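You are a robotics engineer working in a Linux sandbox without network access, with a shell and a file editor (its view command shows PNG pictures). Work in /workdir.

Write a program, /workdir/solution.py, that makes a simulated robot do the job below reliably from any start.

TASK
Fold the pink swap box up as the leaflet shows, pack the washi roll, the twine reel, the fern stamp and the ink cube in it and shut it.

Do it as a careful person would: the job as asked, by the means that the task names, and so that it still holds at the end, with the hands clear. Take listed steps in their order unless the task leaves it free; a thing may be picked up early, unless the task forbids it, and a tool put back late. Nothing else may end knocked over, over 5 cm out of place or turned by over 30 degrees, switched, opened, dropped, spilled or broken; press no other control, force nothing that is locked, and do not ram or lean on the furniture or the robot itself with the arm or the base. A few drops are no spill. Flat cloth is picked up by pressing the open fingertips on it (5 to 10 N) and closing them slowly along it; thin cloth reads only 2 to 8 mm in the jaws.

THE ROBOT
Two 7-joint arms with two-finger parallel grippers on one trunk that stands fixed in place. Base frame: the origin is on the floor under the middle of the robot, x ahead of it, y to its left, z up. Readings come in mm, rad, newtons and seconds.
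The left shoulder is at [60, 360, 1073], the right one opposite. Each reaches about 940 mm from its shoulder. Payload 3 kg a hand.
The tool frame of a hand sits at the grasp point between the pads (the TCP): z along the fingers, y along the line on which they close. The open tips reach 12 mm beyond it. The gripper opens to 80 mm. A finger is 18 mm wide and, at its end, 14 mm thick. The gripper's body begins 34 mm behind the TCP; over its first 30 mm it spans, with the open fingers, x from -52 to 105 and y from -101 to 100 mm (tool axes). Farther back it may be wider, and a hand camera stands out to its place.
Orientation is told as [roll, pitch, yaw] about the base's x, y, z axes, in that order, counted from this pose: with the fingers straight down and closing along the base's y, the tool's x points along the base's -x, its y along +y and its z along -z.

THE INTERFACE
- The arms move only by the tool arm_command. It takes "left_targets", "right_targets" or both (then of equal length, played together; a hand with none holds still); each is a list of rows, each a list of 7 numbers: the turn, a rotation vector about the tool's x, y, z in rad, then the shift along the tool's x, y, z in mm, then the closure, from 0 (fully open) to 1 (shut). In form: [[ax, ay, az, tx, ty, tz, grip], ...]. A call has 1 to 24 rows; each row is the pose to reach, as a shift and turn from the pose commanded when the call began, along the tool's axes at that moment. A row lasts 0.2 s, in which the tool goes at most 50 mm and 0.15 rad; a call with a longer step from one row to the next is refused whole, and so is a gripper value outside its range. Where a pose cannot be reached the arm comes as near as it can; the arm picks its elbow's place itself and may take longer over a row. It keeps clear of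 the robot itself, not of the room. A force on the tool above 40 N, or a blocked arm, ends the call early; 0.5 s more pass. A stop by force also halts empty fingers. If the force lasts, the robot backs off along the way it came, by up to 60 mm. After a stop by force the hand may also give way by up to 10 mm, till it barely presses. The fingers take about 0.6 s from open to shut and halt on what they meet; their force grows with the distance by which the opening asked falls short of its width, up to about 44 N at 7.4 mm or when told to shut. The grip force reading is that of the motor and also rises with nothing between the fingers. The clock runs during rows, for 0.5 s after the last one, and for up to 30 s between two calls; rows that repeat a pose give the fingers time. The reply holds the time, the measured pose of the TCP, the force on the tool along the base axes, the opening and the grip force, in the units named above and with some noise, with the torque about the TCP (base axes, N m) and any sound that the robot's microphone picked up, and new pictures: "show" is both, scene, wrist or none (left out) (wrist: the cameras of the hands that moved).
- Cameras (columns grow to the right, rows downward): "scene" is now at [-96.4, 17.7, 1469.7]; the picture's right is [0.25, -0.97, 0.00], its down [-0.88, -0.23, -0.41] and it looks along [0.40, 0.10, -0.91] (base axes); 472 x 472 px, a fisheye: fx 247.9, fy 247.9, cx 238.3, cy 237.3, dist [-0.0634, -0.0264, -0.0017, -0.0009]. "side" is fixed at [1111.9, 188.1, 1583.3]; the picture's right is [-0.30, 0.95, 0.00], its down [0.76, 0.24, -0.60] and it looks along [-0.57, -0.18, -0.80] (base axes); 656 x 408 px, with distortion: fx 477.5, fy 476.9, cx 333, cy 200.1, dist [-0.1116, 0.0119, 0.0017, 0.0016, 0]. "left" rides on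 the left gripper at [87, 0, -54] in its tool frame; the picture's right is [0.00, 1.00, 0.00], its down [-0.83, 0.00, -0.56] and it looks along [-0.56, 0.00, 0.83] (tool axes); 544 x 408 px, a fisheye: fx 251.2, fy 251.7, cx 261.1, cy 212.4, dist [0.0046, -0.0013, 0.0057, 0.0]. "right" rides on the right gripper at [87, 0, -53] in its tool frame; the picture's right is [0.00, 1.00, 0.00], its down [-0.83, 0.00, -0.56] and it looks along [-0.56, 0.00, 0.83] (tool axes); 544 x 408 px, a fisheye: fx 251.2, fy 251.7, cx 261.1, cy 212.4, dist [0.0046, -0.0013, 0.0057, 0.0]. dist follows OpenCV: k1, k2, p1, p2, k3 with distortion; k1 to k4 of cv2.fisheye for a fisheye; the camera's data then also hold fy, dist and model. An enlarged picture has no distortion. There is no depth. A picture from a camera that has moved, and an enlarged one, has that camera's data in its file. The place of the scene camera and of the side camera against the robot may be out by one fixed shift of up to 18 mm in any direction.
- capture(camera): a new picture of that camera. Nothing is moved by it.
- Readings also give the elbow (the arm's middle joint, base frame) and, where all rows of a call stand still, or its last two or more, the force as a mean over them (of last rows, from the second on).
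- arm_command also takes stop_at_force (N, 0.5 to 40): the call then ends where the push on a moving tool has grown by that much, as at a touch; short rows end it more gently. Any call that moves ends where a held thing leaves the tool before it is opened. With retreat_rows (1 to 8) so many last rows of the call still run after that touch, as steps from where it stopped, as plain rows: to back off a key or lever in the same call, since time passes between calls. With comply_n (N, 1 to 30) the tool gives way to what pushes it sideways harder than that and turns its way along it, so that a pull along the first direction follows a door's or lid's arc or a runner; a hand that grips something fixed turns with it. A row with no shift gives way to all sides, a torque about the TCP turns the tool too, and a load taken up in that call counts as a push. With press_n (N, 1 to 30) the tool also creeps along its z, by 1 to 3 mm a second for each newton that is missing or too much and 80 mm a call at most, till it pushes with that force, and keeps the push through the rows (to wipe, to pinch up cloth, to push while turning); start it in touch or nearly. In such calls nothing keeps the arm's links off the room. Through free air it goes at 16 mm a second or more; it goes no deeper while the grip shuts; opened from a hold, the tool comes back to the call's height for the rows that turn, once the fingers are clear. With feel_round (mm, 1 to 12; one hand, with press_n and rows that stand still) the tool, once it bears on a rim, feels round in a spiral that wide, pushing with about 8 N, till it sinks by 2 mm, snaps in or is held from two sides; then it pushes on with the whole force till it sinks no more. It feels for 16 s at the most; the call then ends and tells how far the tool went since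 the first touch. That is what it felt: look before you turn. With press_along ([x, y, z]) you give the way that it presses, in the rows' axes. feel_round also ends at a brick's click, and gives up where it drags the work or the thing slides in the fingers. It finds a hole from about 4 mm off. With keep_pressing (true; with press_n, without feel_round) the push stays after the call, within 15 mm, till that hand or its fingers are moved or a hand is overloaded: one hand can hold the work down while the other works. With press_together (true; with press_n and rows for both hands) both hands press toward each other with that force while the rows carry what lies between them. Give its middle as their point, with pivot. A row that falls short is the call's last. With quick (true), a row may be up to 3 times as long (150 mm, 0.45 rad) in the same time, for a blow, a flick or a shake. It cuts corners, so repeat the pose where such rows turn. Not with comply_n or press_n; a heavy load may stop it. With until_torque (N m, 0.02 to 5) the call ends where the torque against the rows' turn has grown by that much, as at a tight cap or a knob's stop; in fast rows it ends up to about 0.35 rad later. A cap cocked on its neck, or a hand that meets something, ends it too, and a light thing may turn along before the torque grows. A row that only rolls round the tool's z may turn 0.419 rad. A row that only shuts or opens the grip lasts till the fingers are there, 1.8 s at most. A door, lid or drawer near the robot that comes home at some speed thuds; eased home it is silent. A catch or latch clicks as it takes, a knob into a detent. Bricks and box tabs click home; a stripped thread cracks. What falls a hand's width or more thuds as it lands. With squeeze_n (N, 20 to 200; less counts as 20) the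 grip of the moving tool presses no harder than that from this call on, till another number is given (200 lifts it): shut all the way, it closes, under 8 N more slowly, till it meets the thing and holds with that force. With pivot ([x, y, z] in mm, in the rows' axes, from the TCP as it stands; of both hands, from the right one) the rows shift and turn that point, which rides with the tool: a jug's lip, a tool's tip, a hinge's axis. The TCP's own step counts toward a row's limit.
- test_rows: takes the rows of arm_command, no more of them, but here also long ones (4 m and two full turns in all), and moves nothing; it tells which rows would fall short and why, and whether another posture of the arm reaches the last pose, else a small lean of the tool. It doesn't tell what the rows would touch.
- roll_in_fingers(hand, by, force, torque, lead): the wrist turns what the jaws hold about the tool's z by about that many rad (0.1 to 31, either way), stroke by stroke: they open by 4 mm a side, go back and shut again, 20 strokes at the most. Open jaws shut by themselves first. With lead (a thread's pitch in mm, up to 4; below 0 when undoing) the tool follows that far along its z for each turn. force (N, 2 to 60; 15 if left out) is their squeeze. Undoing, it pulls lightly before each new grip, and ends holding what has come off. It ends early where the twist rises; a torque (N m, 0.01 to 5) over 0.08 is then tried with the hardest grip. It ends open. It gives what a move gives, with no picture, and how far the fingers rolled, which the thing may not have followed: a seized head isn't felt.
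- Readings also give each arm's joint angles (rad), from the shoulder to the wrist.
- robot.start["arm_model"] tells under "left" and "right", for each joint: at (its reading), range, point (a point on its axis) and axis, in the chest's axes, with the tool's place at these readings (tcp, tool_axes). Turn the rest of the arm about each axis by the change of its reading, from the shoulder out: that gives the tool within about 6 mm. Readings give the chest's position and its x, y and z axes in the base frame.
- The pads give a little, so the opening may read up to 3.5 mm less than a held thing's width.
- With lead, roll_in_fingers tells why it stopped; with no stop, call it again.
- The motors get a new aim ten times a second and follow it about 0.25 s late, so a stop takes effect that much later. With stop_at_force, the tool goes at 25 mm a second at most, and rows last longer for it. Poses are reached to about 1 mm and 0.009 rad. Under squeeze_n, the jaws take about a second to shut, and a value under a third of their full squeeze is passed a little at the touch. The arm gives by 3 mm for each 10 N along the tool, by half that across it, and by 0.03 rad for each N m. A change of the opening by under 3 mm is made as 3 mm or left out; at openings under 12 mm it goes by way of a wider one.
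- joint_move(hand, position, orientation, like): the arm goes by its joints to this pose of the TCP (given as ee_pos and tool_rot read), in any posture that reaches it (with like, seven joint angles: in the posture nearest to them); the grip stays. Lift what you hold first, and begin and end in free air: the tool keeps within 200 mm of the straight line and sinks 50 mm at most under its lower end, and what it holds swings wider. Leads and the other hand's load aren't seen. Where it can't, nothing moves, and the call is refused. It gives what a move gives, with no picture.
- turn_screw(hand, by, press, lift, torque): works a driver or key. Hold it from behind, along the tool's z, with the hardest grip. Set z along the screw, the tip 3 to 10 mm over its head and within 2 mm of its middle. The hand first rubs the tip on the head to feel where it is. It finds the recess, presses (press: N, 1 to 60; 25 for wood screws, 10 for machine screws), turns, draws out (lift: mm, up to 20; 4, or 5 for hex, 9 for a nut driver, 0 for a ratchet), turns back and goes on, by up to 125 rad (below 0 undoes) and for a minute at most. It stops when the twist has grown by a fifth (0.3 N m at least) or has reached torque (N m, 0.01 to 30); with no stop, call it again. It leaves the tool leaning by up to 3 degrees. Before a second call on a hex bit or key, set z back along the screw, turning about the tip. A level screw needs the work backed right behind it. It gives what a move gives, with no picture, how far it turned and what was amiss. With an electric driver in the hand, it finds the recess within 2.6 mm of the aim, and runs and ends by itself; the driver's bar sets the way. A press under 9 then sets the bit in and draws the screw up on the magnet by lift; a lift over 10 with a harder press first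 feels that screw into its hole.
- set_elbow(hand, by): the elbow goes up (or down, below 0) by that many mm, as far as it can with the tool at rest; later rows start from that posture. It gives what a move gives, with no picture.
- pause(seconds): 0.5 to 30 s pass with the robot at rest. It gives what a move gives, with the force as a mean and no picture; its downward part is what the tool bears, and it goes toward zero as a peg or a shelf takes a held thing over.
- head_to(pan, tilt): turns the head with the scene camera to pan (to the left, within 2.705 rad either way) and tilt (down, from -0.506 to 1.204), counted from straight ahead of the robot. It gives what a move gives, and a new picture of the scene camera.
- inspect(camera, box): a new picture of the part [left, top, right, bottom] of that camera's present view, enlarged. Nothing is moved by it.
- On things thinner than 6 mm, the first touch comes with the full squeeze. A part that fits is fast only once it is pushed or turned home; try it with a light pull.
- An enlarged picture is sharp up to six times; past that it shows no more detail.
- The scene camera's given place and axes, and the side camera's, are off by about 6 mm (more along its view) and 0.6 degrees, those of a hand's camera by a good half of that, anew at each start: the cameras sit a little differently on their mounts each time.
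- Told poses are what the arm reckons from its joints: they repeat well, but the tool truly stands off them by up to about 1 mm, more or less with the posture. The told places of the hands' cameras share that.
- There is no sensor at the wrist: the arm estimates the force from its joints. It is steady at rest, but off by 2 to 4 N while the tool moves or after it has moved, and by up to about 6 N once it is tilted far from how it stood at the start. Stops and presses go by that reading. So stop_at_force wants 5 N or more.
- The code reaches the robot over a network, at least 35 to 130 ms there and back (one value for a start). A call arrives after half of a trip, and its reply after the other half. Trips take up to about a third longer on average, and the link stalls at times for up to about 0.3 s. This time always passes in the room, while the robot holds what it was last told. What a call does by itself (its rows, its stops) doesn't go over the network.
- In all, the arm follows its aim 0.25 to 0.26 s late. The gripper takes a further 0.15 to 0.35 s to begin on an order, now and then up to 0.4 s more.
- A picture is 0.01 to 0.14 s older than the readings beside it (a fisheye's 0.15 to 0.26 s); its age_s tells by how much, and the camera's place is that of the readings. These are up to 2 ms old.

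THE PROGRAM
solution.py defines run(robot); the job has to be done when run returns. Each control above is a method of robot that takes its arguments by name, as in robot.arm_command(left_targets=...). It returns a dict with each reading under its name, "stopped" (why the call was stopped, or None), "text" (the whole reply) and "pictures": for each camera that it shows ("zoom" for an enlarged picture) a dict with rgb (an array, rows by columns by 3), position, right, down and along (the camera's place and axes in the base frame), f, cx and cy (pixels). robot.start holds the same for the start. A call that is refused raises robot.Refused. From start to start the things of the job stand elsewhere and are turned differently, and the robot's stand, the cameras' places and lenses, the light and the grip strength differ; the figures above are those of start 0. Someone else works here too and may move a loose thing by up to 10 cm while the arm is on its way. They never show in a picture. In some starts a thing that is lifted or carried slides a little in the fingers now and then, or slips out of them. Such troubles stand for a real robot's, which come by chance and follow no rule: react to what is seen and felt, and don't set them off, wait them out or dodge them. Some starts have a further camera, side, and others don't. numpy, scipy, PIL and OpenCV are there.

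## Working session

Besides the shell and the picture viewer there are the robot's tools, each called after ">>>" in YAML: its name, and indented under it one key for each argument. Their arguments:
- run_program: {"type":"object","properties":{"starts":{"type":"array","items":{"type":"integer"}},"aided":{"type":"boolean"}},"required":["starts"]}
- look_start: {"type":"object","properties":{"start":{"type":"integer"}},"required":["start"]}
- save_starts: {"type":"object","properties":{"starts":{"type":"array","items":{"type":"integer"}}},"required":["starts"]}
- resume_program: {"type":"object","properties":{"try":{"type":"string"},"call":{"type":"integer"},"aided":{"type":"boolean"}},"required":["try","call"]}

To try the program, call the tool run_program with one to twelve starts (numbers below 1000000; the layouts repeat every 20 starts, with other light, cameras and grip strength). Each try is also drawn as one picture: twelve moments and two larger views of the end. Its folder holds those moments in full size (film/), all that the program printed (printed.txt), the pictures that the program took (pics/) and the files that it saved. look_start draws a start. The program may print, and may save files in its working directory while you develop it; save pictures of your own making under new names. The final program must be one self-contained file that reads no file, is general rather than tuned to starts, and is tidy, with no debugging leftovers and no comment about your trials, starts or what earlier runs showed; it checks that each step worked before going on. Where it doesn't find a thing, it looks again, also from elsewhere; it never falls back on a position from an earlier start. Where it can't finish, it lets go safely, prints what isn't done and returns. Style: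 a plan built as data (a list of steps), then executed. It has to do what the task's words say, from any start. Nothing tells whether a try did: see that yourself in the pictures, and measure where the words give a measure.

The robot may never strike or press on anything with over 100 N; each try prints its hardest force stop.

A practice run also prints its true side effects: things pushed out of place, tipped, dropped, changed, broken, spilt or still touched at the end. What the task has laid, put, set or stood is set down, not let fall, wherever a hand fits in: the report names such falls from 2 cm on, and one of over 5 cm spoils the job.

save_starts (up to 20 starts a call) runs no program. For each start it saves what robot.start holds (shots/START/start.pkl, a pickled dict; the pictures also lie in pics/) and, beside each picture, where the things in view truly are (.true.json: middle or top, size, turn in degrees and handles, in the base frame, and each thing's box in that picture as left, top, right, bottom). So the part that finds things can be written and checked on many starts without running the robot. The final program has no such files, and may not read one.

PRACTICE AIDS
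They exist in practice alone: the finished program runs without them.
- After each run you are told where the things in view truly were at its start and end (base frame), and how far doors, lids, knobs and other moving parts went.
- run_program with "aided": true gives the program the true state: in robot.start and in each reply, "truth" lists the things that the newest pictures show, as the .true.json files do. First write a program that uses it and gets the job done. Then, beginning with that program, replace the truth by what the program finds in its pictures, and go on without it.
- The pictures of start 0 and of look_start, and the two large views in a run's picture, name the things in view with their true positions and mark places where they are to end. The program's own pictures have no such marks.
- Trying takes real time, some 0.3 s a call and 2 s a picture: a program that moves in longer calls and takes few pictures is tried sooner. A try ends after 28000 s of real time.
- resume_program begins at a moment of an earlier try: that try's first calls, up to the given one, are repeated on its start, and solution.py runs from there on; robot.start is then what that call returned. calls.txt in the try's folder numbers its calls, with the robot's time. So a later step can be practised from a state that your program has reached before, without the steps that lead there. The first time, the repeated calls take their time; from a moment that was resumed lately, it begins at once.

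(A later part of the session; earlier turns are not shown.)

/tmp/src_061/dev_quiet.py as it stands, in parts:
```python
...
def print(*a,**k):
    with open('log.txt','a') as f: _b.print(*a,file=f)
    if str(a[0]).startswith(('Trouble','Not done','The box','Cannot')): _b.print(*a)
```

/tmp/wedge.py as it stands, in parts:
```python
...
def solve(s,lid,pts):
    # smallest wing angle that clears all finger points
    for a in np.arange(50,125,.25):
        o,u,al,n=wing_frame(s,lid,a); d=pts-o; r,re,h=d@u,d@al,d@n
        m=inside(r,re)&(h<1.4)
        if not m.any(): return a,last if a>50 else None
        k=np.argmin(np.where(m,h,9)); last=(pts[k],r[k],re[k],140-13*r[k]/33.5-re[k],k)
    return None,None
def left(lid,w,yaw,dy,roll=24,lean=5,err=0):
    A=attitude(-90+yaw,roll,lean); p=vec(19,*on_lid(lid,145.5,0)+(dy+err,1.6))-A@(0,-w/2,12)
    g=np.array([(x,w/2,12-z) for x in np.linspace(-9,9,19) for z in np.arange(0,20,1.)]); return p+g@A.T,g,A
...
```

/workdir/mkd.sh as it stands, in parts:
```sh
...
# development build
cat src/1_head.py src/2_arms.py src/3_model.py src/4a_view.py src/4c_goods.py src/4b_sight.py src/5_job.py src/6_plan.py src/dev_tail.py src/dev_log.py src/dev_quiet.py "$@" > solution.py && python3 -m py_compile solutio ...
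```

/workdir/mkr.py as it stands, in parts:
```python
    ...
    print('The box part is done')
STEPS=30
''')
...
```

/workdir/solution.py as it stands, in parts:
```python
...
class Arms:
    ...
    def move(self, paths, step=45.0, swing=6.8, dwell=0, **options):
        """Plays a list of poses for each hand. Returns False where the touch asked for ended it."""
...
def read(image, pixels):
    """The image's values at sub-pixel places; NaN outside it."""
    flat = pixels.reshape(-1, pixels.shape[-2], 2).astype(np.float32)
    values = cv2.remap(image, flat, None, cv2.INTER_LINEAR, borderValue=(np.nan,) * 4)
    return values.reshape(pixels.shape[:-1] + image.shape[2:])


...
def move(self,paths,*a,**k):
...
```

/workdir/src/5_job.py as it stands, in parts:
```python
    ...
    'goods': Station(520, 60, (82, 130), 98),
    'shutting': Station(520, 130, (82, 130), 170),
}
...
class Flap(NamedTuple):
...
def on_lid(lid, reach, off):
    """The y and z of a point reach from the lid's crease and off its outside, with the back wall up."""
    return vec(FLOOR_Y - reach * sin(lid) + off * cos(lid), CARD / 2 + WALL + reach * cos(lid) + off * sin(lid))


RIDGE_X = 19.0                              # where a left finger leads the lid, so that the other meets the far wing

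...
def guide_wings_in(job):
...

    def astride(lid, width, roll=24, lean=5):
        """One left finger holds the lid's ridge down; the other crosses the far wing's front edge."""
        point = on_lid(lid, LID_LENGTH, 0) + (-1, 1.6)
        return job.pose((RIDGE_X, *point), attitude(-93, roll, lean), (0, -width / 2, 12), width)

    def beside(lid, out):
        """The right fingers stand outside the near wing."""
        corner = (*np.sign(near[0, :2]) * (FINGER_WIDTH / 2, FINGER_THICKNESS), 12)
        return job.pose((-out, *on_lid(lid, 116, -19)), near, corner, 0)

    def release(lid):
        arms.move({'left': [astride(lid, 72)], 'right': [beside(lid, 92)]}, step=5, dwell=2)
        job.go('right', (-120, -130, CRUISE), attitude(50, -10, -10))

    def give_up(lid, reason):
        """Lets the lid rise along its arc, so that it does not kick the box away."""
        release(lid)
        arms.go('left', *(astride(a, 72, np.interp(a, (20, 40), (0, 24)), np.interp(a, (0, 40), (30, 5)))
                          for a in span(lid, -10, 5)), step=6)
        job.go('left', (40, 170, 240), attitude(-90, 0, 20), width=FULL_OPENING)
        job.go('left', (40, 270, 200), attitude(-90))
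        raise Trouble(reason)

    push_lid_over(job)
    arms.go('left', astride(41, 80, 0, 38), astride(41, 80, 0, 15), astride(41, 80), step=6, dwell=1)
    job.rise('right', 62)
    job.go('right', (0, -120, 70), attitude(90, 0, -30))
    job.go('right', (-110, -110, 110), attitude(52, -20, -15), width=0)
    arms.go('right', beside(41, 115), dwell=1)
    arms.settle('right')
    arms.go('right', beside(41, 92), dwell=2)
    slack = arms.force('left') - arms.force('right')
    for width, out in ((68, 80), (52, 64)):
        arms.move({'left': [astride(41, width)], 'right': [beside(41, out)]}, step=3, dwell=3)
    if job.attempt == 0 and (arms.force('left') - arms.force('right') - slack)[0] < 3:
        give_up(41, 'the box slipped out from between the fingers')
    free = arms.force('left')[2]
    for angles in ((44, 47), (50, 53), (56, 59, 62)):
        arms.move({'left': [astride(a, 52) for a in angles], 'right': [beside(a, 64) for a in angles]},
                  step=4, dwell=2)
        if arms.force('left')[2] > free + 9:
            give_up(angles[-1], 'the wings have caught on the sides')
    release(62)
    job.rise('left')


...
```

>>> resume_program:
  try: "060_start166"
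  call: 646
  aided: true

```text
start 166: the program ran to its end; ended at 1184 s after 66 calls; force stops 0; side effects: none; picture: runs/062_start166/film.png
truly, at the start (base frame, mm): pink swap box middle [524.0, 226.0, 761.0], turned -1.0 degrees; washi roll middle [458.0, -81.0, 774.0], turned -20.0 degrees; pink swap box inside top [524.0, 227.0, 763.0], turned -1.0 degrees; twine reel middle [533.0, -108.0, 779.0], turned -20.0 degrees; fern stamp middle [431.0, -156.0, 775.0], turned -16.0 degrees; ink cube middle [506.0, -183.0, 774.0], turned -25.0 degrees; box leaflet middle [715.0, 350.0, 883.0], turned -90.0 degrees; pink swap box back wall middle [526.0, 326.0, 761.0], turned to -0.0 degrees (shut 90.0, open 0.0); pink swap box right back ear middle [621.0, 324.0, 761.0], turned to 0.0 degrees (shut 90.0, open 0.0); pink swap box right side middle [620.0, 224.0, 761.0], turned to 0.0 degrees (shut 90.0, open 0.0); pink swap box left back ear middle [430.0, 327.0, 761.0], turned to 0.0 degrees (shut 90.0, open 0.0); pink swap box left side middle [428.0, 227.0, 761.0], turned to 0.0 degrees (shut 90.0, open 0.0); pink swap box lid middle [527.0, 422.0, 761.0], turned to 0.0 degrees (shut 90.0, open 0.0); pink swap box front wall middle [523.0, 125.0, 761.0], turned to -0.0 degrees (shut 90.0, open 0.0); pink swap box right lid wing middle [613.0, 423.0, 761.0], turned to 0.0 degrees (shut 90.0, open 0.0); pink swap box right front ear middle [618.0, 121.0, 761.0], turned to -0.0 degrees (shut 90.0, open 0.0)
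truly, at the end (base frame, mm): pink swap box middle [488.0, 136.0, 761.0], turned -8.0 degrees; washi roll middle [466.0, 176.0, 773.0], turned 37.0 degrees; pink swap box inside top [488.0, 138.0, 763.0], turned -8.0 degrees; twine reel middle [522.0, 168.0, 778.0], turned -93.0 degrees; fern stamp middle [515.0, 107.0, 774.0], turned -8.0 degrees; ink cube middle [455.0, 116.0, 773.0], turned -97.0 degrees; pink swap box wall top middle [478.0, 61.0, 805.0], turned to 90.0 degrees (shut 90.0, open 0.0); pink swap box front wall middle [477.0, 57.0, 783.0], turned to 89.3 degrees (shut 90.0, open 0.0); pink swap box inner wall middle [478.0, 64.0, 783.0], turned to 89.1 degrees (shut 90.0, open 0.0); pink swap box lid flap middle [479.0, 70.0, 782.0], turned to 96.0 degrees (shut 90.0, open 0.0); cream goods tray middle [482.0, -132.0, 766.0], turned -20.0 degrees; box leaflet middle [715.0, 350.0, 883.0], turned -90.0 degrees; pink swap box lid middle [489.0, 140.0, 802.0], turned to 91.4 degrees (shut 90.0, open 0.0); pink swap box back wall middle [499.0, 214.0, 783.0], turned to 90.6 degrees (shut 90.0, open 0.0); pink swap box left back ear middle [449.0, 218.0, 783.0], turned to 90.0 degrees (shut 90.0, open 0.0); pink swap box right back ear middle [548.0, 204.0, 783.0], turned to 90.0 degrees (shut 90.0, open 0.0)
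truly, parts that move: pink swap box back wall turns from 90 (shut) to 0 (open) degrees: -0 at the start, -0 to 90.6 on the way, 90.6 at the end; pink swap box right back ear turns from 90 (shut) to 0 (open) degrees: 0 at the start, 0 to 90.1 on the way, 90 at the end; pink swap box right side turns from 90 (shut) to 0 (open) degrees: 0 at the start, 0 to 89.2 on the way, 89.2 at the end; pink swap box left back ear turns from 90 (shut) to 0 (open) degrees: 0 at the start, 0 to 90.1 on the way, 90 at the end; pink swap box left side turns from 90 (shut) to 0 (open) degrees: 0 at the start, 0 to 89.2 on the way, 89.2 at the end; pink swap box lid turns from 90 (shut) to 0 (open) degrees: 0 at the start, 0 to 91.4 on the way, 91.4 at the end; pink swap box front wall turns from 90 (shut) to 0 (open) degrees: -0 at the start, -0 to 90.5 on the way, 89.3 at the end; pink swap box right lid wing turns from 90 (shut) to 0 (open) degrees: 0 at the start, 0 to 87.4 on the way, 87.4 at the end
The box part is done
```

```bash
cd /workdir/runs/062_start166; cut -c1-170 trace.txt | sed -n 11,50p; cat log.txt | cut -c1-200
```

```text
1113.5 m2:1747 l [ 58.5   2.2 148.2] F[-1.6  2.1  2.6] w80.0 
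1116.9 guide_wings_in:1747 l [ 55.1 -20.  140.8] F[-0.7 -1.2  2.1] w80.0 
        [-0.4 -0.7  0.2] front_wall=90 tuck=96 far_wing=53 lid=40 far_side=89 near_side=89 near_wing=56 back_wall=91
1118.0 guide_wings_in:1747 r [  0.5 -70.6  54.5] F[ 1.7 -1.1 -2.7] w56.4 
        [-0.4 -0.7  0.2] front_wall=89 tuck=96 far_wing=53 lid=41 far_side=89 near_side=89 near_wing=56
1119.0 guide_wings_in:1747 r [  -0.1 -119.6   70.2] F[ 2.3  0.6 -2.2] w56.4 
        [-0.4 -0.7  0.2] tuck=96 far_wing=53 front_wall=89 lid=41 far_side=89 near_wing=56 near_side=89
1121.1 guide_wings_in:1747 r [-108.7 -110.4  109.8] F[-0.8 -1.  -2.2] w0.0 
        [-0.4 -0.7  0.2] tuck=96 far_wing=53 lid=41 far_side=89 near_wing=56 front_wall=89 near_side=89
1122.7 guide_wings_in:1747 r [-128.2   -4.3  114.2] F[-0.2 -0.  -2.5] w0.0 
        [-0.4 -0.7  0.2] tuck=96 near_wing=56 far_wing=53 lid=41 near_side=89 far_side=89 front_wall=89
1124.0 guide_wings_in:1747 r [-104.6   -4.3  113.7] F[-1.9 -0.1 -1.9] w0.0 
        [-0.4 -0.7  0.2] near_wing=56 tuck=96 far_wing=53 lid=41 near_side=89 far_side=89 front_wall=89
1126.0 guide_wings_in:1747 l [ 50.4 -20.1 143.6] F[ 1.9 -1.7 -0.4] w68.2 r [-93.1  -4.2 113.2] F[-4.3 -0.9 -4.2] w0.0 
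        [-2.3  0.5 -0. ] near_wing=69 tuck=96 far_wing=60 lid=40 near_side=89 far_side=89 front_wall=89
1128.5 guide_wings_in:1747 l [ 45.  -19.5 146.8] F[ 6.6 -2.   0.8] w52.8 r [-78.3  -3.9 113.4] F[-6.9 -0.2 -4.3] w0.0 
        [-1.4 -4.  -4.8] near_wing=108 tuck=96 far_wing=84 lid=40 near_side=89 far_side=89 front_wall=89
1130.4 guide_wings_in:1747 l [ 44.1 -30.4 136.3] F[4.4 0.4 1.6] w52.6 r [-77.6 -11.5 103.8] F[-5.8  1.3 -3.2] w0.0 
        [-1.4 -5.1 -5.6] near_wing=112 tuck=96 far_wing=84 lid=46 near_side=89 far_side=89 front_wall=89
1132.2 guide_wings_in:1747 l [ 43.5 -39.8 124.8] F[4.1 0.1 3.3] w52.4 r [-78.2 -17.2  92.6] F[-4.1  0.4 -2.9] w0.0 
        [-0.7 -5.1 -6.3] near_wing=111 tuck=96 far_wing=86 near_side=89 lid=52 far_side=89 front_wall=89
1134.5 guide_wings_in:1747 l [ 43.9 -52.7 105.7] F[ 4.3 -1.5  1.8] w52.4 r [-77.8 -24.6  75.7] F[-4.5  0.1 -1.6] w0.0 
        [ 0.9 -6.6 -7.4] near_wing=110 tuck=96 far_wing=87 near_side=89 lid=61 far_side=89 front_wall=89
1136.8 m2:1747 l [ 52.2 -53.  100.3] F[-1.1 -2.   0.6] w72.2 r [-104.4  -24.5   76.1] F[-0.7 -2.  -3.1] w0.0 
1138.2 m2:1747 r [-120.  -129.5  148.7] F[ 1.8 -1.2 -0.6] w0.0 
1139.3 guide_wings_in:1747 l [ 52.  -52.8 150.4] F[ 0.  -0.4 -1.4] w72.2 
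        [ 6.5 -9.2 -7.9] tuck=96 far_wing=86 lid=61 far_side=89 front_wall=89 near_wing=87 back_wall=91
1141.7 m2:1747 l [ -1.5 239.8 159.3] F[ 0.4 -1.   0.4] w80.0 
1143.9 m2:1747 r [   0.6 -180.   158.2] F[-1.6  1.1 -0.7] w79.8 
== shut the lid, tuck inside
1152.5 m2:1747 r [  -0.4 -121.8  149.6] F[-0.3 -1.4 -3.3] w0.0 
1153.7 m2:1747 r [  -0.1 -122.2   64.4] F[ 0.3 -0.9 -3.8] w0.0 
1157.2 m2:1747 l [  1.4  73.  149.2] F[-2.   0.4  2.3] w80.0 
1158.2 m2:1747 l [  1.6  73.5 107.2] F[-1.7 -1.2  2.6] w80.0 
1160.7 m2:1747 l [-0.1 49.8 57.9] F[-1.9  0.8  1.3] w80.0 
1161.9 m2:1747 l [-0.2 46.4 54.7] F[-2.5  2.6  3.5] w80.0 
1162.7 m2:1747 r [   0.6 -106.9   60.6] F[ 0.2 -2.4 -2.4] w0.0 
1165.8 m2:1747 r [  0.3 -68.3  76.7] F[ 0.4 -0.9 -2.4] w0.0 
1169.8 m2:1747 l [ 0.  43.1 47.1] F[-0.5  2.2  4.4] w80.0 r [  0.1 -73.9  54.2] F[ 0.8 -3.8 -4.9] w0.0 
1171.0 m2:1747 r [  -0.1 -157.   104.1] F[ 0.9 -0.4 -3.5] w0.0 
1092 bring the lid over, wings inside
   v1 [488.7 141.4  -7.7] [-0.3  1.1  0.3] fit 0.72 4s back_wall=89(91) lid=63(61) tuck=86(96) far_wing=102(86) near_wing=98(87)
1146 shut the lid, tuck inside
   v2 [488.7 136.9  -8.1] [ 0.7  0.9 -0.1] fit 0.79 2s back_wall=90(91) lid=91(91) tuck=86(96)
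The box part is done
```

```bash
cd /workdir; sed -i '/^for reach,depth,att/,$d' /tmp/wedge.py; cat >> /tmp/wedge.py <<'EOF'
for yaw,dy in((-3,-1),(-2,-1)):
  print('yaw',yaw,'dy',dy)
  for lid,w,roll in((41,80,24),(41,76,25),(41,70,27),(41,62,30),(41,57,32),(47,57,32),(53,57,32),(62,57,32)):
    row=f' lid {lid} w {w}'
    for err in(-3,0,3):
        P,g,A=left(lid,w,yaw,dy,roll,err=err); a,l=solve(1,lid,P)
        row+=f' | a {a}'+('' if l is None else f' r {l[1]:.0f} edge {l[3]:.1f} fx {g[l[4]][0]:.0f} y {l[0][1]:.0f}')
    print(row)
EOF
python3 /tmp/wedge.py
```

```text
yaw -3 dy -1
 lid 41 w 80 | a 50.5 r 33 edge 1.3 fx 4 y -22 | a 51.0 r 33 edge 0.3 fx 0 y -23 | a 51.0 r 33 edge 0.1 fx -3 y -23
 lid 41 w 76 | a 57.5 r 31 edge 0.4 fx 2 y -24 | a 57.5 r 31 edge 0.3 fx -1 y -24 | a 57.5 r 31 edge 0.2 fx -4 y -24
 lid 41 w 70 | a 69.0 r 28 edge 0.9 fx 1 y -25 | a 69.0 r 28 edge 0.7 fx -2 y -25 | a 69.0 r 28 edge 0.6 fx -5 y -24
 lid 41 w 62 | a 87.25 r 26 edge 0.8 fx 0 y -25 | a 87.25 r 25 edge 0.7 fx -3 y -25 | a 87.5 r 25 edge 0.5 fx -6 y -25
 lid 41 w 57 | a 101.75 r 19 edge 9.7 fx 9 y -16 | a 103.5 r 17 edge 12.5 fx 9 y -13 | a 105.5 r 14 edge 15.4 fx 9 y -10
 lid 47 w 57 | a 100.5 r 21 edge 6.7 fx 9 y -27 | a 101.75 r 19 edge 9.7 fx 9 y -24 | a 103.25 r 17 edge 12.7 fx 9 y -21
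 lid 53 w 57 | a 99.75 r 23 edge 3.6 fx 9 y -37 | a 100.5 r 21 edge 6.7 fx 9 y -34 | a 101.5 r 20 edge 9.8 fx 9 y -31
 lid 62 w 57 | a 67.5 r 23 edge 0.0 fx 9 y -49 | a 99.25 r 24 edge 2.0 fx 9 y -46 | a 99.75 r 23 edge 5.2 fx 9 y -43
yaw -2 dy -1
 lid 41 w 80 | a 51.0 r 33 edge 0.8 fx 2 y -23 | a 50.75 r 33 edge 0.6 fx -1 y -23 | a 50.5 r 33 edge 0.5 fx -4 y -23
 lid 41 w 76 | a 57.25 r 31 edge 0.8 fx 1 y -24 | a 57.25 r 31 edge 0.6 fx -2 y -24 | a 57.0 r 31 edge 0.5 fx -5 y -23
 lid 41 w 70 | a 69.5 r 29 edge 0.1 fx -1 y -25 | a 69.0 r 28 edge 1.0 fx -3 y -24 | a 68.75 r 28 edge 0.8 fx -6 y -24
 lid 41 w 62 | a 87.25 r 26 edge 0.9 fx -1 y -25 | a 87.25 r 25 edge 0.8 fx -4 y -25 | a 87.25 r 25 edge 0.6 fx -7 y -25
 lid 41 w 57 | a 102.75 r 18 edge 10.6 fx 9 y -15 | a 104.5 r 16 edge 13.5 fx 9 y -12 | a 106.75 r 14 edge 16.3 fx 9 y -9
 lid 47 w 57 | a 101.25 r 20 edge 7.7 fx 9 y -26 | a 102.5 r 18 edge 10.7 fx 9 y -23 | a 104.0 r 16 edge 13.7 fx 9 y -20
 lid 53 w 57 | a 100.25 r 23 edge 4.7 fx 9 y -36 | a 101.25 r 21 edge 7.8 fx 9 y -33 | a 102.25 r 19 edge 10.9 fx 9 y -30
 lid 62 w 57 | a 87.5 r 25 edge 0.0 fx 9 y -48 | a 99.75 r 24 edge 3.1 fx 9 y -45 | a 100.25 r 22 edge 6.3 fx 9 y -42
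```

```bash
cd /workdir; python3 - <<'EOF'
p='src/5_job.py'; s=open(p).read()
s=s.replace("def astride(lid, width, roll=24, lean=5):","def astride(lid, width, roll=32, lean=5):")
s=s.replace("on_lid(lid, 116, -19)), near","on_lid(lid, 120, -19)), near")
s=s.replace("[astride(lid, 72)], 'right'","[astride(lid, 74, 27)], 'right'")
s=s.replace("astride(a, 72, np.interp(a, (20, 40), (0, 24))","astride(a, 74, np.interp(a, (20, 40), (0, 27))")
s=s.replace("astride(41, 80, 0, 15), astride(41, 80), step=6","astride(41, 80, 0, 15), astride(41, 80, 24), step=6")
s=s.replace("""    for width, out in ((68, 80), (52, 64)):
        arms.move({'left': [astride(41, width)],""","""    for width, roll, out in ((70, 27, 80), (57, 32, 65)):
        arms.move({'left': [astride(41, width, roll)],""")
s=s.replace("[astride(a, 52) for a in angles], 'right': [beside(a, 64) for","[astride(a, 57) for a in angles], 'right': [beside(a, 65) for")
s=s.replace("if job.attempt == 0 and (arms","if job.attempt == 0 and FEEL and (arms")
open(p,'w').write(s)
EOF
sed -i 's/^RIDGE_X = /FEEL = False\nRIDGE_X = /' src/5_job.py; SW=-6,-14 GAP=48 python3 t2.py 5,6,10,3,0 "bring the lid" 2>&1 | tail -20; sed -i '/^FEEL = False/d; s/ and FEEL and / and /' src/5_job.py; ./mkr.py 060_start166 v40 "bring the lid over" guide_wings_in; sed -i 's/^STEPS=30/STEPS=1/' solution.py
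```

```text
LAYOUT 5 edge 351 stations [[391.0, 170.0], [473.0, 170.0], [393.0, 60.0], [433.0, 60.0], [481.0, 60.0], [481.0, 130.0]]
   time 56
LAYOUT 6 edge 351.0 stations [[391.0, 182.0], [473.0, 182.0], [393.0, 82.0], [433.0, 75.0], [481.0, 75.0], [481.0, 147.0]]
   time 56
LAYOUT 10 edge 551 stations [[591.0, 170.0], [591.0, 170.0], [593.0, 60.0], [593.0, 60.0], [633.0, 60.0], [633.0, 130.0]]
   bring the lid over, wi|guide_wings_in:1486 left/right reach (693, left)
   bring the lid over, wi|guide_wings_in:1491 left/right reach (697, left)
   bring the lid over, wi|release:1464 left/right reach (692, left)
   bring the lid over, wi|guide_wings_in:1496 left reach (693, left)
   time 56
LAYOUT 3 edge 551.0 stations [[591.0, 171.0], [591.0, 171.0], [593.0, 71.0], [593.0, 64.0], [633.0, 64.0], [633.0, 136.0]]
   bring the lid over, wi|guide_wings_in:1486 left/right reach (691, left)
   bring the lid over, wi|guide_wings_in:1491 left/right reach (695, left)
   bring the lid over, wi|guide_wings_in:1496 left reach (692, left)
   time 56
LAYOUT 0 edge 491.0 stations [[531.0, 170.0], [531.0, 170.0], [533.0, 60.0], [533.0, 60.0], [573.0, 60.0], [573.0, 130.0]]
   time 56
```

```bash
cd /workdir; sed -i "s/def astride(lid, width, roll=32, lean=5)/def astride(lid, width, roll=30, lean=5)/; s/((70, 27, 80), (57, 32, 65))/((70, 27, 80), (55.5, 30, 65))/; s/\[astride(a, 57) for a/[astride(a, 55.5) for a/; s/'shutting': Station(520, 130,/'shutting': Station(520, 148,/" src/5_job.py; sed -i 's/^RIDGE_X = /FEEL = False\nRIDGE_X = /; s/if job.attempt == 0 and (arms/if job.attempt == 0 and FEEL and (arms/' src/5_job.py; SW=-6,-14 GAP=48 python3 t2.py 5,10,3,7 "bring the lid" "shut the" "again" 2>&1 | tail -20; sed -i '/^FEEL = False/d; s/ and FEEL and / and /' src/5_job.py; ./mkr.py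 060_start166 v40 "bring the lid over" guide_wings_in; sed -i 's/^STEPS=30/STEPS=1/' solution.py
```

```text
LAYOUT 5 edge 351 stations [[391.0, 170.0], [473.0, 170.0], [393.0, 60.0], [433.0, 60.0], [481.0, 60.0], [481.0, 148.0]]
   time 107
LAYOUT 10 edge 551 stations [[591.0, 170.0], [591.0, 170.0], [593.0, 60.0], [593.0, 60.0], [633.0, 60.0], [633.0, 148.0]]
   time 107
LAYOUT 3 edge 551.0 stations [[591.0, 171.0], [591.0, 171.0], [593.0, 71.0], [593.0, 64.0], [633.0, 64.0], [633.0, 148.0]]
   time 107
LAYOUT 7 edge 393.0 stations [[433.0, 170.0], [480.0, 170.0], [435.0, 60.0], [475.0, 60.0], [520.0, 60.0], [520.0, 148.0]]
   time 107
```

>>> resume_program:
  try: "060_start166"
  call: 646
  aided: true

```text
start 166: the program ran to its end; ended at 1147 s after 44 calls; force stops 0; side effects: none; picture: runs/063_start166/film.png
truly, at the start (base frame, mm): pink swap box middle [524.0, 226.0, 761.0], turned -1.0 degrees; washi roll middle [458.0, -81.0, 774.0], turned -20.0 degrees; pink swap box inside top [524.0, 227.0, 763.0], turned -1.0 degrees; twine reel middle [533.0, -108.0, 779.0], turned -20.0 degrees; fern stamp middle [431.0, -156.0, 775.0], turned -16.0 degrees; ink cube middle [506.0, -183.0, 774.0], turned -25.0 degrees; box leaflet middle [715.0, 350.0, 883.0], turned -90.0 degrees; pink swap box back wall middle [526.0, 326.0, 761.0], turned to -0.0 degrees (shut 90.0, open 0.0); pink swap box right back ear middle [621.0, 324.0, 761.0], turned to 0.0 degrees (shut 90.0, open 0.0); pink swap box right side middle [620.0, 224.0, 761.0], turned to 0.0 degrees (shut 90.0, open 0.0); pink swap box left back ear middle [430.0, 327.0, 761.0], turned to 0.0 degrees (shut 90.0, open 0.0); pink swap box left side middle [428.0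, 227.0, 761.0], turned to 0.0 degrees (shut 90.0, open 0.0); pink swap box lid middle [527.0, 422.0, 761.0], turned to 0.0 degrees (shut 90.0, open 0.0); pink swap box front wall middle [523.0, 125.0, 761.0], turned to -0.0 degrees (shut 90.0, open 0.0); pink swap box right lid wing middle [613.0, 423.0, 761.0], turned to 0.0 degrees (shut 90.0, open 0.0); pink swap box right front ear middle [618.0, 121.0, 761.0], turned to -0.0 degrees (shut 90.0, open 0.0)
truly, at the end (base frame, mm): pink swap box middle [486.0, 145.0, 761.0], turned -5.0 degrees; washi roll middle [461.0, 184.0, 773.0], turned 39.0 degrees; pink swap box inside top [486.0, 147.0, 763.0], turned -5.0 degrees; twine reel middle [518.0, 179.0, 778.0], turned -91.0 degrees; fern stamp middle [513.0, 118.0, 774.0], turned -5.0 degrees; ink cube middle [453.0, 124.0, 773.0], turned -95.0 degrees; pink swap box lid flap middle [480.0, 87.0, 858.0], turned to 96.2 degrees (shut 90.0, open 0.0); pink swap box wall top middle [479.0, 69.0, 805.0], turned to 90.0 degrees (shut 90.0, open 0.0); pink swap box front wall middle [478.0, 66.0, 783.0], turned to 89.3 degrees (shut 90.0, open 0.0); pink swap box inner wall middle [479.0, 73.0, 783.0], turned to 89.1 degrees (shut 90.0, open 0.0); cream goods tray middle [482.0, -132.0, 766.0], turned -20.0 degrees; pink swap box lid middle [487.0, 158.0, 840.0], turned to 61.3 degrees (shut 90.0, open 0.0); pink swap box right lid wing middle [556.0, 142.0, 826.0], turned to 86.6 degrees (shut 90.0, open 0.0); pink swap box left lid wing middle [416.0, 155.0, 826.0], turned to 86.7 degrees (shut 90.0, open 0.0); pink swap box back wall middle [493.0, 224.0, 783.0], turned to 90.6 degrees (shut 90.0, open 0.0); pink swap box left back ear middle [443.0, 225.0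, 783.0], turned to 90.0 degrees (shut 90.0, open 0.0)
truly, parts that move: pink swap box back wall turns from 90 (shut) to 0 (open) degrees: -0 at the start, -0 to 90.6 on the way, 90.6 at the end; pink swap box right back ear turns from 90 (shut) to 0 (open) degrees: 0 at the start, 0 to 90.1 on the way, 90 at the end; pink swap box right side turns from 90 (shut) to 0 (open) degrees: 0 at the start, 0 to 89.2 on the way, 89.1 at the end; pink swap box left back ear turns from 90 (shut) to 0 (open) degrees: 0 at the start, 0 to 90 on the way, 90 at the end; pink swap box left side turns from 90 (shut) to 0 (open) degrees: 0 at the start, 0 to 89.2 on the way, 89.2 at the end; pink swap box lid turns from 90 (shut) to 0 (open) degrees: 0 at the start, 0 to 62.3 on the way, 61.3 at the end; pink swap box front wall turns from 90 (shut) to 0 (open) degrees: -0 at the start, -0 to 90.5 on the way, 89.3 at the end; pink swap box right lid wing turns from 90 (shut) to 0 (open) degrees: 0 at the start, 0 to 87.8 on the way, 86.6 at the end
The box part is done
```

```bash
cd /workdir/runs/063_start166; cut -c1-170 trace.txt | sed -n 22,38p
```

```text
1124.3 guide_wings_in:1747 r [-105.3   -7.6  116.5] F[-2.6  0.2 -0.5] w0.0 
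        [-0.4 -0.7  0.2] near_wing=56 tuck=96 far_wing=53 lid=41 near_side=89 far_side=89 front_wall=89
1126.3 guide_wings_in:1747 l [ 51.3 -20.4 141.6] F[ 1.  -1.1  2.6] w70.0 r [-93.3  -7.8 116.7] F[-4.  -0.6 -3.9] w0.0 
        [-1.5  0.5 -0.3] near_wing=68 tuck=96 far_wing=63 lid=41 near_side=89 far_side=89 front_wall=89
1128.6 guide_wings_in:1747 l [ 44.9 -19.4 143.9] F[ 4.8 -1.1  1.5] w55.6 r [-80.   -6.7 116.2] F[-6.5 -0.6 -4.5] w0.0 
        [-1.5  0.5 -2.5] near_wing=103 tuck=96 far_wing=88 lid=40 near_side=89 far_side=89 front_wall=89
1130.5 guide_wings_in:1747 l [ 44.6 -30.4 133.4] F[ 4.4 -0.1  1.8] w55.6 r [-79.9 -13.9 106.1] F[-4.7  1.2 -3.2] w0.0 
        [-1.3 -0.5 -3.8] near_wing=105 tuck=96 far_wing=86 lid=46 near_side=89 far_side=89 front_wall=89
1132.3 guide_wings_in:1747 l [ 44.3 -40.5 122. ] F[ 4.  -0.1  2.4] w55.6 r [-79.8 -21.2  94.9] F[-4.7 -0.1 -3. ] w0.0 
        [-0.7 -2.3 -4.8] near_wing=106 tuck=96 far_wing=86 lid=52 near_side=89 far_side=89 front_wall=89
1134.6 guide_wings_in:1747 l [ 44.5 -52.7 102.5] F[ 3.9 -0.6  1.6] w55.6 r [-79.3 -29.   77.7] F[-4.7 -0.4 -1.7] w0.0 
        [-0.5 -3.6 -6.1] near_wing=106 tuck=96 far_wing=87 near_side=89 lid=62 far_side=89 front_wall=89
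1136.9 m2:1747 l [ 51.7 -53.1  98.6] F[-1.2 -1.4  0.9] w73.6 r [-104.9  -29.3   77.8] F[-0.8 -1.2 -3.1] w0.0 
1138.4 m2:1747 r [-119.5 -130.3  149.4] F[ 0.9 -1.5 -0.3] w0.0 
1139.6 guide_wings_in:1747 l [ 51.9 -53.2 150.6] F[-0.6 -0.6 -1. ] w73.6 
        [ 3.4 -4.7 -5. ] tuck=96 far_wing=87 lid=61 far_side=89 front_wall=89 near_wing=87 back_wall=91
1142.3 m2:1747 l [ -0.9 239.8 160.8] F[-0.1 -0.4  0.3] w79.6 
```

```bash
cd /workdir; sed -i "s/on_lid(lid, 120, -19)), near/on_lid(lid, 122, -17)), near/; s/((70, 27, 80), (55.5, 30, 65))/((70, 27, 79), (55.5, 30, 65))/" src/5_job.py; ./mkr.py 060_start166 v40 "bring the lid over" guide_wings_in give_up push_lid_over; sed -i 's/- slack)\[0\] < 3:/- slack)[0] < 30:/' solution.py; sed -i 's/^RIDGE_X = /FEEL = False\nRIDGE_X = /; s/if job.attempt == 0 and (arms/if job.attempt == 0 and FEEL and (arms/' src/5_job.py; SW=-6,-14 GAP=48 python3 t2.py 5,10,7 "bring the lid" 2>&1 | tail -20; sed -i '/^FEEL = False/d; s/ and FEEL and / and /' src/5_job.py
```

```text
LAYOUT 5 edge 351 stations [[391.0, 170.0], [473.0, 170.0], [393.0, 60.0], [433.0, 60.0], [481.0, 60.0], [481.0, 148.0]]
   time 56
LAYOUT 10 edge 551 stations [[591.0, 170.0], [591.0, 170.0], [593.0, 60.0], [593.0, 60.0], [633.0, 60.0], [633.0, 148.0]]
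   time 56
LAYOUT 7 edge 393.0 stations [[433.0, 170.0], [480.0, 170.0], [435.0, 60.0], [475.0, 60.0], [520.0, 60.0], [520.0, 148.0]]
   time 56
```

>>> resume_program:
  try: "060_start166"
  call: 646
  aided: true

```text
start 166: the program ran to its end; ended at 1245 s after 121 calls; force stops 0; side effects: none; picture: runs/064_start166/film.png
truly, at the start (base frame, mm): pink swap box middle [524.0, 226.0, 761.0], turned -1.0 degrees; washi roll middle [458.0, -81.0, 774.0], turned -20.0 degrees; pink swap box inside top [524.0, 227.0, 763.0], turned -1.0 degrees; twine reel middle [533.0, -108.0, 779.0], turned -20.0 degrees; fern stamp middle [431.0, -156.0, 775.0], turned -16.0 degrees; ink cube middle [506.0, -183.0, 774.0], turned -25.0 degrees; box leaflet middle [715.0, 350.0, 883.0], turned -90.0 degrees; pink swap box back wall middle [526.0, 326.0, 761.0], turned to -0.0 degrees (shut 90.0, open 0.0); pink swap box right back ear middle [621.0, 324.0, 761.0], turned to 0.0 degrees (shut 90.0, open 0.0); pink swap box right side middle [620.0, 224.0, 761.0], turned to 0.0 degrees (shut 90.0, open 0.0); pink swap box left back ear middle [430.0, 327.0, 761.0], turned to 0.0 degrees (shut 90.0, open 0.0); pink swap box left side middle [428.0, 227.0, 761.0], turned to 0.0 degrees (shut 90.0, open 0.0); pink swap box lid middle [527.0, 422.0, 761.0], turned to 0.0 degrees (shut 90.0, open 0.0); pink swap box front wall middle [523.0, 125.0, 761.0], turned to -0.0 degrees (shut 90.0, open 0.0); pink swap box right lid wing middle [613.0, 423.0, 761.0], turned to 0.0 degrees (shut 90.0, open 0.0); pink swap box right front ear middle [618.0, 121.0, 761.0], turned to -0.0 degrees (shut 90.0, open 0.0)
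truly, at the end (base frame, mm): pink swap box middle [485.0, 140.0, 761.0], turned -6.0 degrees; washi roll middle [458.0, 181.0, 773.0], turned 38.0 degrees; pink swap box inside top [485.0, 142.0, 763.0], turned -6.0 degrees; twine reel middle [516.0, 175.0, 778.0], turned -91.0 degrees; fern stamp middle [512.0, 112.0, 774.0], turned -6.0 degrees; ink cube middle [449.0, 122.0, 773.0], turned -96.0 degrees; pink swap box wall top middle [477.0, 65.0, 805.0], turned to 90.3 degrees (shut 90.0, open 0.0); pink swap box front wall middle [477.0, 61.0, 783.0], turned to 89.3 degrees (shut 90.0, open 0.0); pink swap box inner wall middle [478.0, 68.0, 783.0], turned to 88.8 degrees (shut 90.0, open 0.0); pink swap box lid flap middle [478.0, 74.0, 782.0], turned to 96.0 degrees (shut 90.0, open 0.0); cream goods tray middle [482.0, -132.0, 766.0], turned -20.0 degrees; box leaflet middle [715.0, 350.0, 883.0], turned -90.0 degrees; pink swap box lid middle [485.0, 145.0, 802.0], turned to 91.6 degrees (shut 90.0, open 0.0); pink swap box back wall middle [492.0, 219.0, 783.0], turned to 90.6 degrees (shut 90.0, open 0.0); pink swap box left back ear middle [443.0, 221.0, 783.0], turned to 90.0 degrees (shut 90.0, open 0.0); pink swap box right back ear middle [542.0, 211.0, 783.0], turned to 90.0 degrees (shut 90.0, open 0.0)
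truly, parts that move: pink swap box back wall turns from 90 (shut) to 0 (open) degrees: -0 at the start, -0 to 90.6 on the way, 90.6 at the end; pink swap box right back ear turns from 90 (shut) to 0 (open) degrees: 0 at the start, 0 to 90.1 on the way, 90 at the end; pink swap box right side turns from 90 (shut) to 0 (open) degrees: 0 at the start, 0 to 89.3 on the way, 89.3 at the end; pink swap box left back ear turns from 90 (shut) to 0 (open) degrees: 0 at the start, 0 to 90.1 on the way, 90 at the end; pink swap box left side turns from 90 (shut) to 0 (open) degrees: 0 at the start, 0 to 89.3 on the way, 89.3 at the end; pink swap box lid turns from 90 (shut) to 0 (open) degrees: 0 at the start, 0 to 91.6 on the way, 91.6 at the end; pink swap box front wall turns from 90 (shut) to 0 (open) degrees: -0 at the start, -0 to 90.5 on the way, 89.3 at the end; pink swap box right lid wing turns from 90 (shut) to 0 (open) degrees: 0 at the start, 0 to 90.6 on the way, 87.4 at the end
Trouble in "bring the lid over, wings inside": the box slipped out from between the fingers
The box part is done
```

```bash
cd /workdir/runs/064_start166; cat log.txt | cut -c1-200; grep -v "^==" trace.txt | cut -c1-150 | sed -n '30,42p;68,84p'; cd ../..; grep -n "FEEL" src/5_job.py
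```

```text
1092 bring the lid over, wings inside
Trouble in "bring the lid over, wings inside": the box slipped out from between the fingers
   v1 [480.5 148.6  -1.7] [ 1.5 -0.4 -0.2] fit 0.22 5s back_wall=46(46) lid=22(20) tuck=87(96) far_wing=56(53) near_wing=56(56)
   v2 [485.1 146.3  -5.4] [0.1 0.6 0.5] fit 0.71 4s back_wall=89(91) lid=63(61) tuck=87(96) far_wing=97(87) near_wing=95(87)
1206 shut the lid, tuck inside
   v3 [485.3 141.9  -5.8] [ 0.7  1.6 -0.3] fit 0.80 3s wall_top=82(90) back_wall=91(91) lid=90(92) tuck=87(96)
The box part is done
        [-0.4 -0.7  0.2] tuck=96 far_wing=53 near_wing=56 lid=41 near_side=89 far_side=89 front_wall=89
1126.2 guide_wings_in:1747 r [-104.5   -7.4  119. ] F[-0.9  1.2 -1.1] w0.0 
        [-0.4 -0.7  0.2] near_wing=56 tuck=96 far_wing=53 lid=41 near_side=89 far_side=89 front_wall=89
1128.5 guide_wings_in:1747 l [ 51.3 -20.8 141.2] F[ 2.7 -1.7  2.4] w70.2 r [-92.4  -8.1 119. ] F[-2.8 -0.1 -4.9] w0.0 
        [-1.4  1.3  0.2] near_wing=67 tuck=96 far_wing=63 lid=41 near_side=89 far_side=89 front_wall=89
1130.8 guide_wings_in:1747 l [ 45.7 -20.4 143.4] F[ 6.5 -0.7  1. ] w55.8 r [-79.9  -7.1 118.9] F[-6.   0.3 -4.4] w0.0 
        [-2.4  2.3 -1.3] near_wing=100 tuck=96 far_wing=91 lid=41 near_side=89 far_side=89 front_wall=89
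1133.0 m2:1747 l [ 52.4 -20.4 140.1] F[-0.5 -1.9  1.5] w73.6 r [-104.4   -7.7  118.8] F[-0.1 -0.5 -2.3] w0.0 
1134.4 m2:1747 r [-120.  -130.6  149. ] F[-1.  -0.2 -0.5] w0.0 
1142.0 give_up:1747 l [ 56.4 101.  191.3] F[-0.5 -0.1  1.4] w73.6 
        [-3.2 -0.6 -1.4] tuck=96 far_wing=53 lid=27 near_wing=56 front_wall=89 back_wall=60 near_side=89
1143.5 give_up:1747 l [ 39.9 169.5 239.6] F[-0.7 -0.5  0.5] w79.6 
        [-3.4 -0.6 -1.3] tuck=96 far_wing=53 lid=20 front_wall=89 near_wing=56 near_side=89
        [-1.5  0.1  0.2] tuck=96 near_wing=56 far_wing=53 lid=41 near_side=89 far_side=89 front_wall=89
1183.0 guide_wings_in:1747 r [-103.8   -7.2  119.3] F[-2.7 -0.8 -3.5] w0.0 
        [-1.5  0.1  0.2] near_wing=56 tuck=96 far_wing=53 lid=41 near_side=89 far_side=89 front_wall=89
1185.3 guide_wings_in:1747 l [ 50.8 -20.6 141. ] F[ 2.  -1.9  0.3] w70.0 r [-92.   -6.5 118.8] F[-5.   0.2 -4. ] w0.0 
        [-0.6  1.9 -0.3] near_wing=67 tuck=96 far_wing=65 lid=41 near_side=89 far_side=89 front_wall=89
1187.5 guide_wings_in:1747 l [ 45.4 -19.5 143.6] F[ 5.4 -2.3  1. ] w56.0 r [-78.8  -7.4 118.5] F[-6.8 -0.  -1.8] w0.0 
        [-0.6  1.4 -1. ] near_wing=104 tuck=96 far_wing=90 lid=41 near_side=89 far_side=89 front_wall=89
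1189.4 guide_wings_in:1747 l [ 45.2 -30.7 133.5] F[ 5.2 -0.1  2.6] w55.6 r [-79.  -14.6 108.7] F[-4.6  1.4 -1.8] w0.0 
        [-0.6  0.3 -2.5] near_wing=106 tuck=96 far_wing=90 lid=46 near_side=89 far_side=89 front_wall=89
1191.3 guide_wings_in:1747 l [ 44.9 -40.5 121.2] F[ 5.2 -0.4  1.1] w55.6 r [-78.9 -21.9  97.5] F[-5.1  1.8 -2.1] w0.0 
        [-0.6 -1.2 -3.3] near_wing=106 tuck=96 far_wing=89 lid=53 near_side=89 far_side=89 front_wall=89
1193.5 guide_wings_in:1747 l [ 44.9 -53.  102.1] F[ 5.  -1.1  1.3] w55.6 r [-78.4 -29.9  80.4] F[-7.5  1.2 -1.7] w0.0 
        [-0.3 -2.5 -4.9] near_wing=107 tuck=96 far_wing=88 near_side=89 lid=62 far_side=89 front_wall=89
1196.5 m2:1747 l [ 51.1 -53.2  98.6] F[ 0.6 -1.5 -0.4] w74.0 r [-104.4  -29.9   80.5] F[-0.7 -1.3 -1.2] w0.0 
1198.0 m2:1747 r [-119.  -130.   149.4] F[ 0.5  0.8 -1. ] w0.0 
1199.2 guide_wings_in:1747 l [ 51.8 -52.9 150.3] F[-0.2 -1.3 -1.2] w74.0 
        [ 4.3 -3.1 -4.2] tuck=96 far_wing=87 lid=61 far_side=89 front_wall=89 near_wing=87 back_wall=91
```

```bash
cd /workdir/runs; grep -l "passed its limit" 05[6-9]*/trace.txt 060*/trace.txt; for r in 060_start166 060_start127 058_start133; do echo "## $r"; grep -B4 -A3 -m1 "passed its limit" $r/trace.txt | cut -c1-210; done
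```

```text
056_start144/trace.txt
058_start133/trace.txt
060_start127/trace.txt
060_start166/trace.txt
## 060_start166
359.9 drag_blank:1040 r [  11.8 -102.    57.6] F[ 0.2  0.8 -2.2] w59.6 
361.3 drag_blank:1040 r [  11.6 -102.9    9.7] F[-0.5 -0.1  1.1] w59.6 
363.1 drag_blank:1040 r [  11.8 -102.9    3.1] F[ 0.1 -0.6  2.6] w59.6 stopped in row 6 (right hand): the force on the tool changed by as muc
365.1 drag_blank:1040 r [  11.8 -102.9    2.9] F[-2.7 -3.4 11.4] w59.6 
366.5 drag_blank:1042 l [ 21.6 148.8   3.2] F[ 0.6 -0.3  0.4] w79.6 r [  18.  -102.3    3. ] F[ 0.1 -1.2 -0.9] w59.6 stopped in row 4 (left hand): the force on the tool passed its limit a
368.3 let_go:935 l [ 21.4 149.6 150.5] F[ 0.2 -0.3 -1.2] w79.6 
370.1 let_go:935 r [  18.4 -102.2  150.5] F[-0.2  0.5 -2.9] w59.6 
373.6 stand_back:919 l [ 29.3 239.5 159.5] F[ 0.6 -0.7 -0.1] w79.6 
## 060_start127
526.0 lock_front_wall:1253 r [  0.  -69.9  20.3] F[-2.2 -0.2  0.8] w20.2 
527.3 lock_front_wall:1253 r [  0.1 -70.2  20.7] F[-3.2  1.9  0.9] w19.5 
528.7 lock_front_wall:1253 r [  0.2 -70.9  21.6] F[-3.7  3.5  1.9] w17.8 
530.6 lock_front_wall:1253 r [ -0.  -72.2  22.9] F[-3.5  4.   1. ] w15.5 
531.8 lock_front_wall:1253 r [ -0.2 -76.3  20.8] F[-3.3 -0.6 -0.7] w9.5 stopped in row 4 (left hand): the force on the tool passed its limit a
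533.4 let_go:934 r [ -0.4 -75.3  21.3] F[-3.  -0.1 -0.8] w19.5 
535.1 let_go:935 r [ -0.4 -76.1 150.4] F[ 0.2 -2.2 -0.3] w19.5 
536.9 let_go:935 l [ 12.2 102.2 149.8] F[ 0.3 -0.4 -1. ] w60.5 
## 058_start133
590.5 seat_front_wall:1267 r [ -0.3 -61.5  46. ] F[-0.6 -1.8  9.1] w0.0 
591.9 seat_front_wall:1267 r [ -0.4 -60.   44.7] F[-1.5 -0.1 12.3] w0.0 
593.1 seat_front_wall:1267 r [ -0.3 -58.7  39.5] F[0.9 4.7 8. ] w0.0 
594.3 seat_front_wall:1267 r [ -0.2 -58.6  37.1] F[0.4 5.4 7.6] w0.0 
596.0 seat_front_wall:1270 r [ -0.7 -60.4  65.9] F[ 0.3 -2.3  1. ] w0.0 stopped in row 5 (left hand): the force on the tool passed its limit a
597.8 let_go:931 l [ 12.5 102.4 149.7] F[-0.2 -1.   0.2] w59.7 
599.2 let_go:931 r [ -1.5 -61.3 150.6] F[ 0.8 -1.  -2.1] w0.0 
600.8 stand_back:915 l [ 83.6 240.4 159.9] F[-1.  -0.7  0. ] w79.7 
```

```bash
cd /workdir/runs; for r in 060_start166 060_start127 058_start133 056_start144; do echo "## $r"; grep -B14 -m1 "passed its limit" $r/trace.txt | grep " l \[" | tail -5| cut -c1-150; grep -B2 -A1 -m1 "passed its limit" $r/log.txt | cut -c1-200; done; grep -E " 36[0-9]\.[0-9] s" 060_start166/calls.txt
```

```text
## 060_start166
352.3 drag_blank:1040 l [  9.8 150.7  57.3] F[ 0.1 -1.8  1. ] w79.6 
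353.8 drag_blank:1040 l [  9.6 149.5   9.3] F[0.  0.1 1.1] w79.6 
355.4 drag_blank:1040 l [  9.8 149.2   3.4] F[-1.6  0.7  1. ] w79.6 stopped in row 5 (left hand): the force on the tool changed by as much
357.4 drag_blank:1040 l [  9.9 149.3   3.2] F[-3.5  0.9  9. ] w79.6 
366.5 drag_blank:1042 l [ 21.6 148.8   3.2] F[ 0.6 -0.3  0.4] w79.6 r [  18.  -102.3    3. ] F[ 0.1 -1.2 -0.9] w59.6 stopped in row 4 (left hand): the
311 bring the back ears within reach
   v10 [451.  183.3   3. ] [ 0.9  0.4 -0.5] fit 0.69 1s 
Trouble in "bring the back ears within reach": stopped in row 4 (left hand): the force on the tool passed its limit at 40 N (the readings are from after the stop); the commanded pose is now the measur
   v11 [457.3 185.3   2.6] [ 1.3  0.3 -0.3] fit 0.68 1s 
## 060_start127
505.1 pin_end:909 l [ 12.8 103.1  61.1] F[-0.8 -1.7 -0.3] w60.5 
506.6 pin_end:909 l [ 11.6 102.9  11.2] F[ 0.2 -0.6  0.7] w60.5 
508.2 pin_end:909 l [ 11.8 102.5   7. ] F[-0.1 -0.3  0.4] w60.5 stopped in row 5 (left hand): the force on the tool changed by as much
510.1 pin_end:909 l [ 11.8 102.5   6.6] F[-4.  -1.2 14.7] w60.2 
   v14 [448.  170.7  -1.6] [-0.  -1.2 -0.1] fit 0.85 3s front_wall=45(46) wall_top=60(46) inner_wall=-9(6)
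494 roll the front wall over
Trouble in "roll the front wall over": stopped in row 4 (left hand): the force on the tool passed its limit at 40 N (the readings are from after the stop); the commanded pose is now the measured one
   v15 [448.  169.7  -2. ] [-0.  -1.3 -0.5] fit 0.81 4s front_wall=91(89) wall_top=54(78) inner_wall=60(101) far_side=90 near_side=89
## 058_start133
   v15 [397.4 170.4  -1.2] [ 1.4 -0.6  0.2] fit 0.71 3s front_wall=48(47) wall_top=48(34) inner_wall=1(20)
536 roll the front wall over and lock it
Trouble in "roll the front wall over and lock it": stopped in row 5 (left hand): the force on the tool passed its limit at 40 N (the readings are from after the stop); the commanded pose is now the me
   v16 [396.1 157.3  -2.3] [ 1.3 -0.6  0.2] fit 0.82 3s front_wall=87(89) far_side=90(89) near_side=89
## 056_start144
523.3 lock_front_wall:1217 l [ 12.3 102.8 149.7] F[-0.9  1.3  0.2] w59.8 
524.5 lock_front_wall:1217 l [ 12.1 103.5  60.5] F[-1.4  0.4 -0.3] w59.8 
526.1 lock_front_wall:1217 l [ 12.1 104.6  12. ] F[-0.2 -0.2  1. ] w59.8 
527.8 lock_front_wall:1217 l [ 11.6 104.7   6.6] F[-0.3  1.1  1.4] w59.8 stopped in row 6 (left hand): the force on the tool changed by as much
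529.8 lock_front_wall:1217 l [ 11.7 104.6   6.3] F[-3.8 -0.3 14.7] w59.7 
449 roll the front wall over and lock it
   v13 [489.6 204.9   2. ] [ 0.6 -0.1 -0.2] fit 0.83 5s front_wall=51(52) wall_top=52(54) inner_wall=61(61) far_side=84 near_side=84
Trouble in "roll the front wall over and lock it": stopped in row 5 (right hand): the force on the tool passed its limit at 40 N (the readings are from after the stop); the commanded pose is now the m
   v14 [490.4 228.9   1.7] [ 0.8  0.9 -0.1] fit 0.81 4s front_wall=50(52) wall_top=52(52) inner_wall=56(57) far_side=82 near_side=82
201 361.3 s arm_command
202 363.1 s arm_command
203 365.1 s arm_command
204 366.5 s arm_command
205 368.3 s arm_command
```

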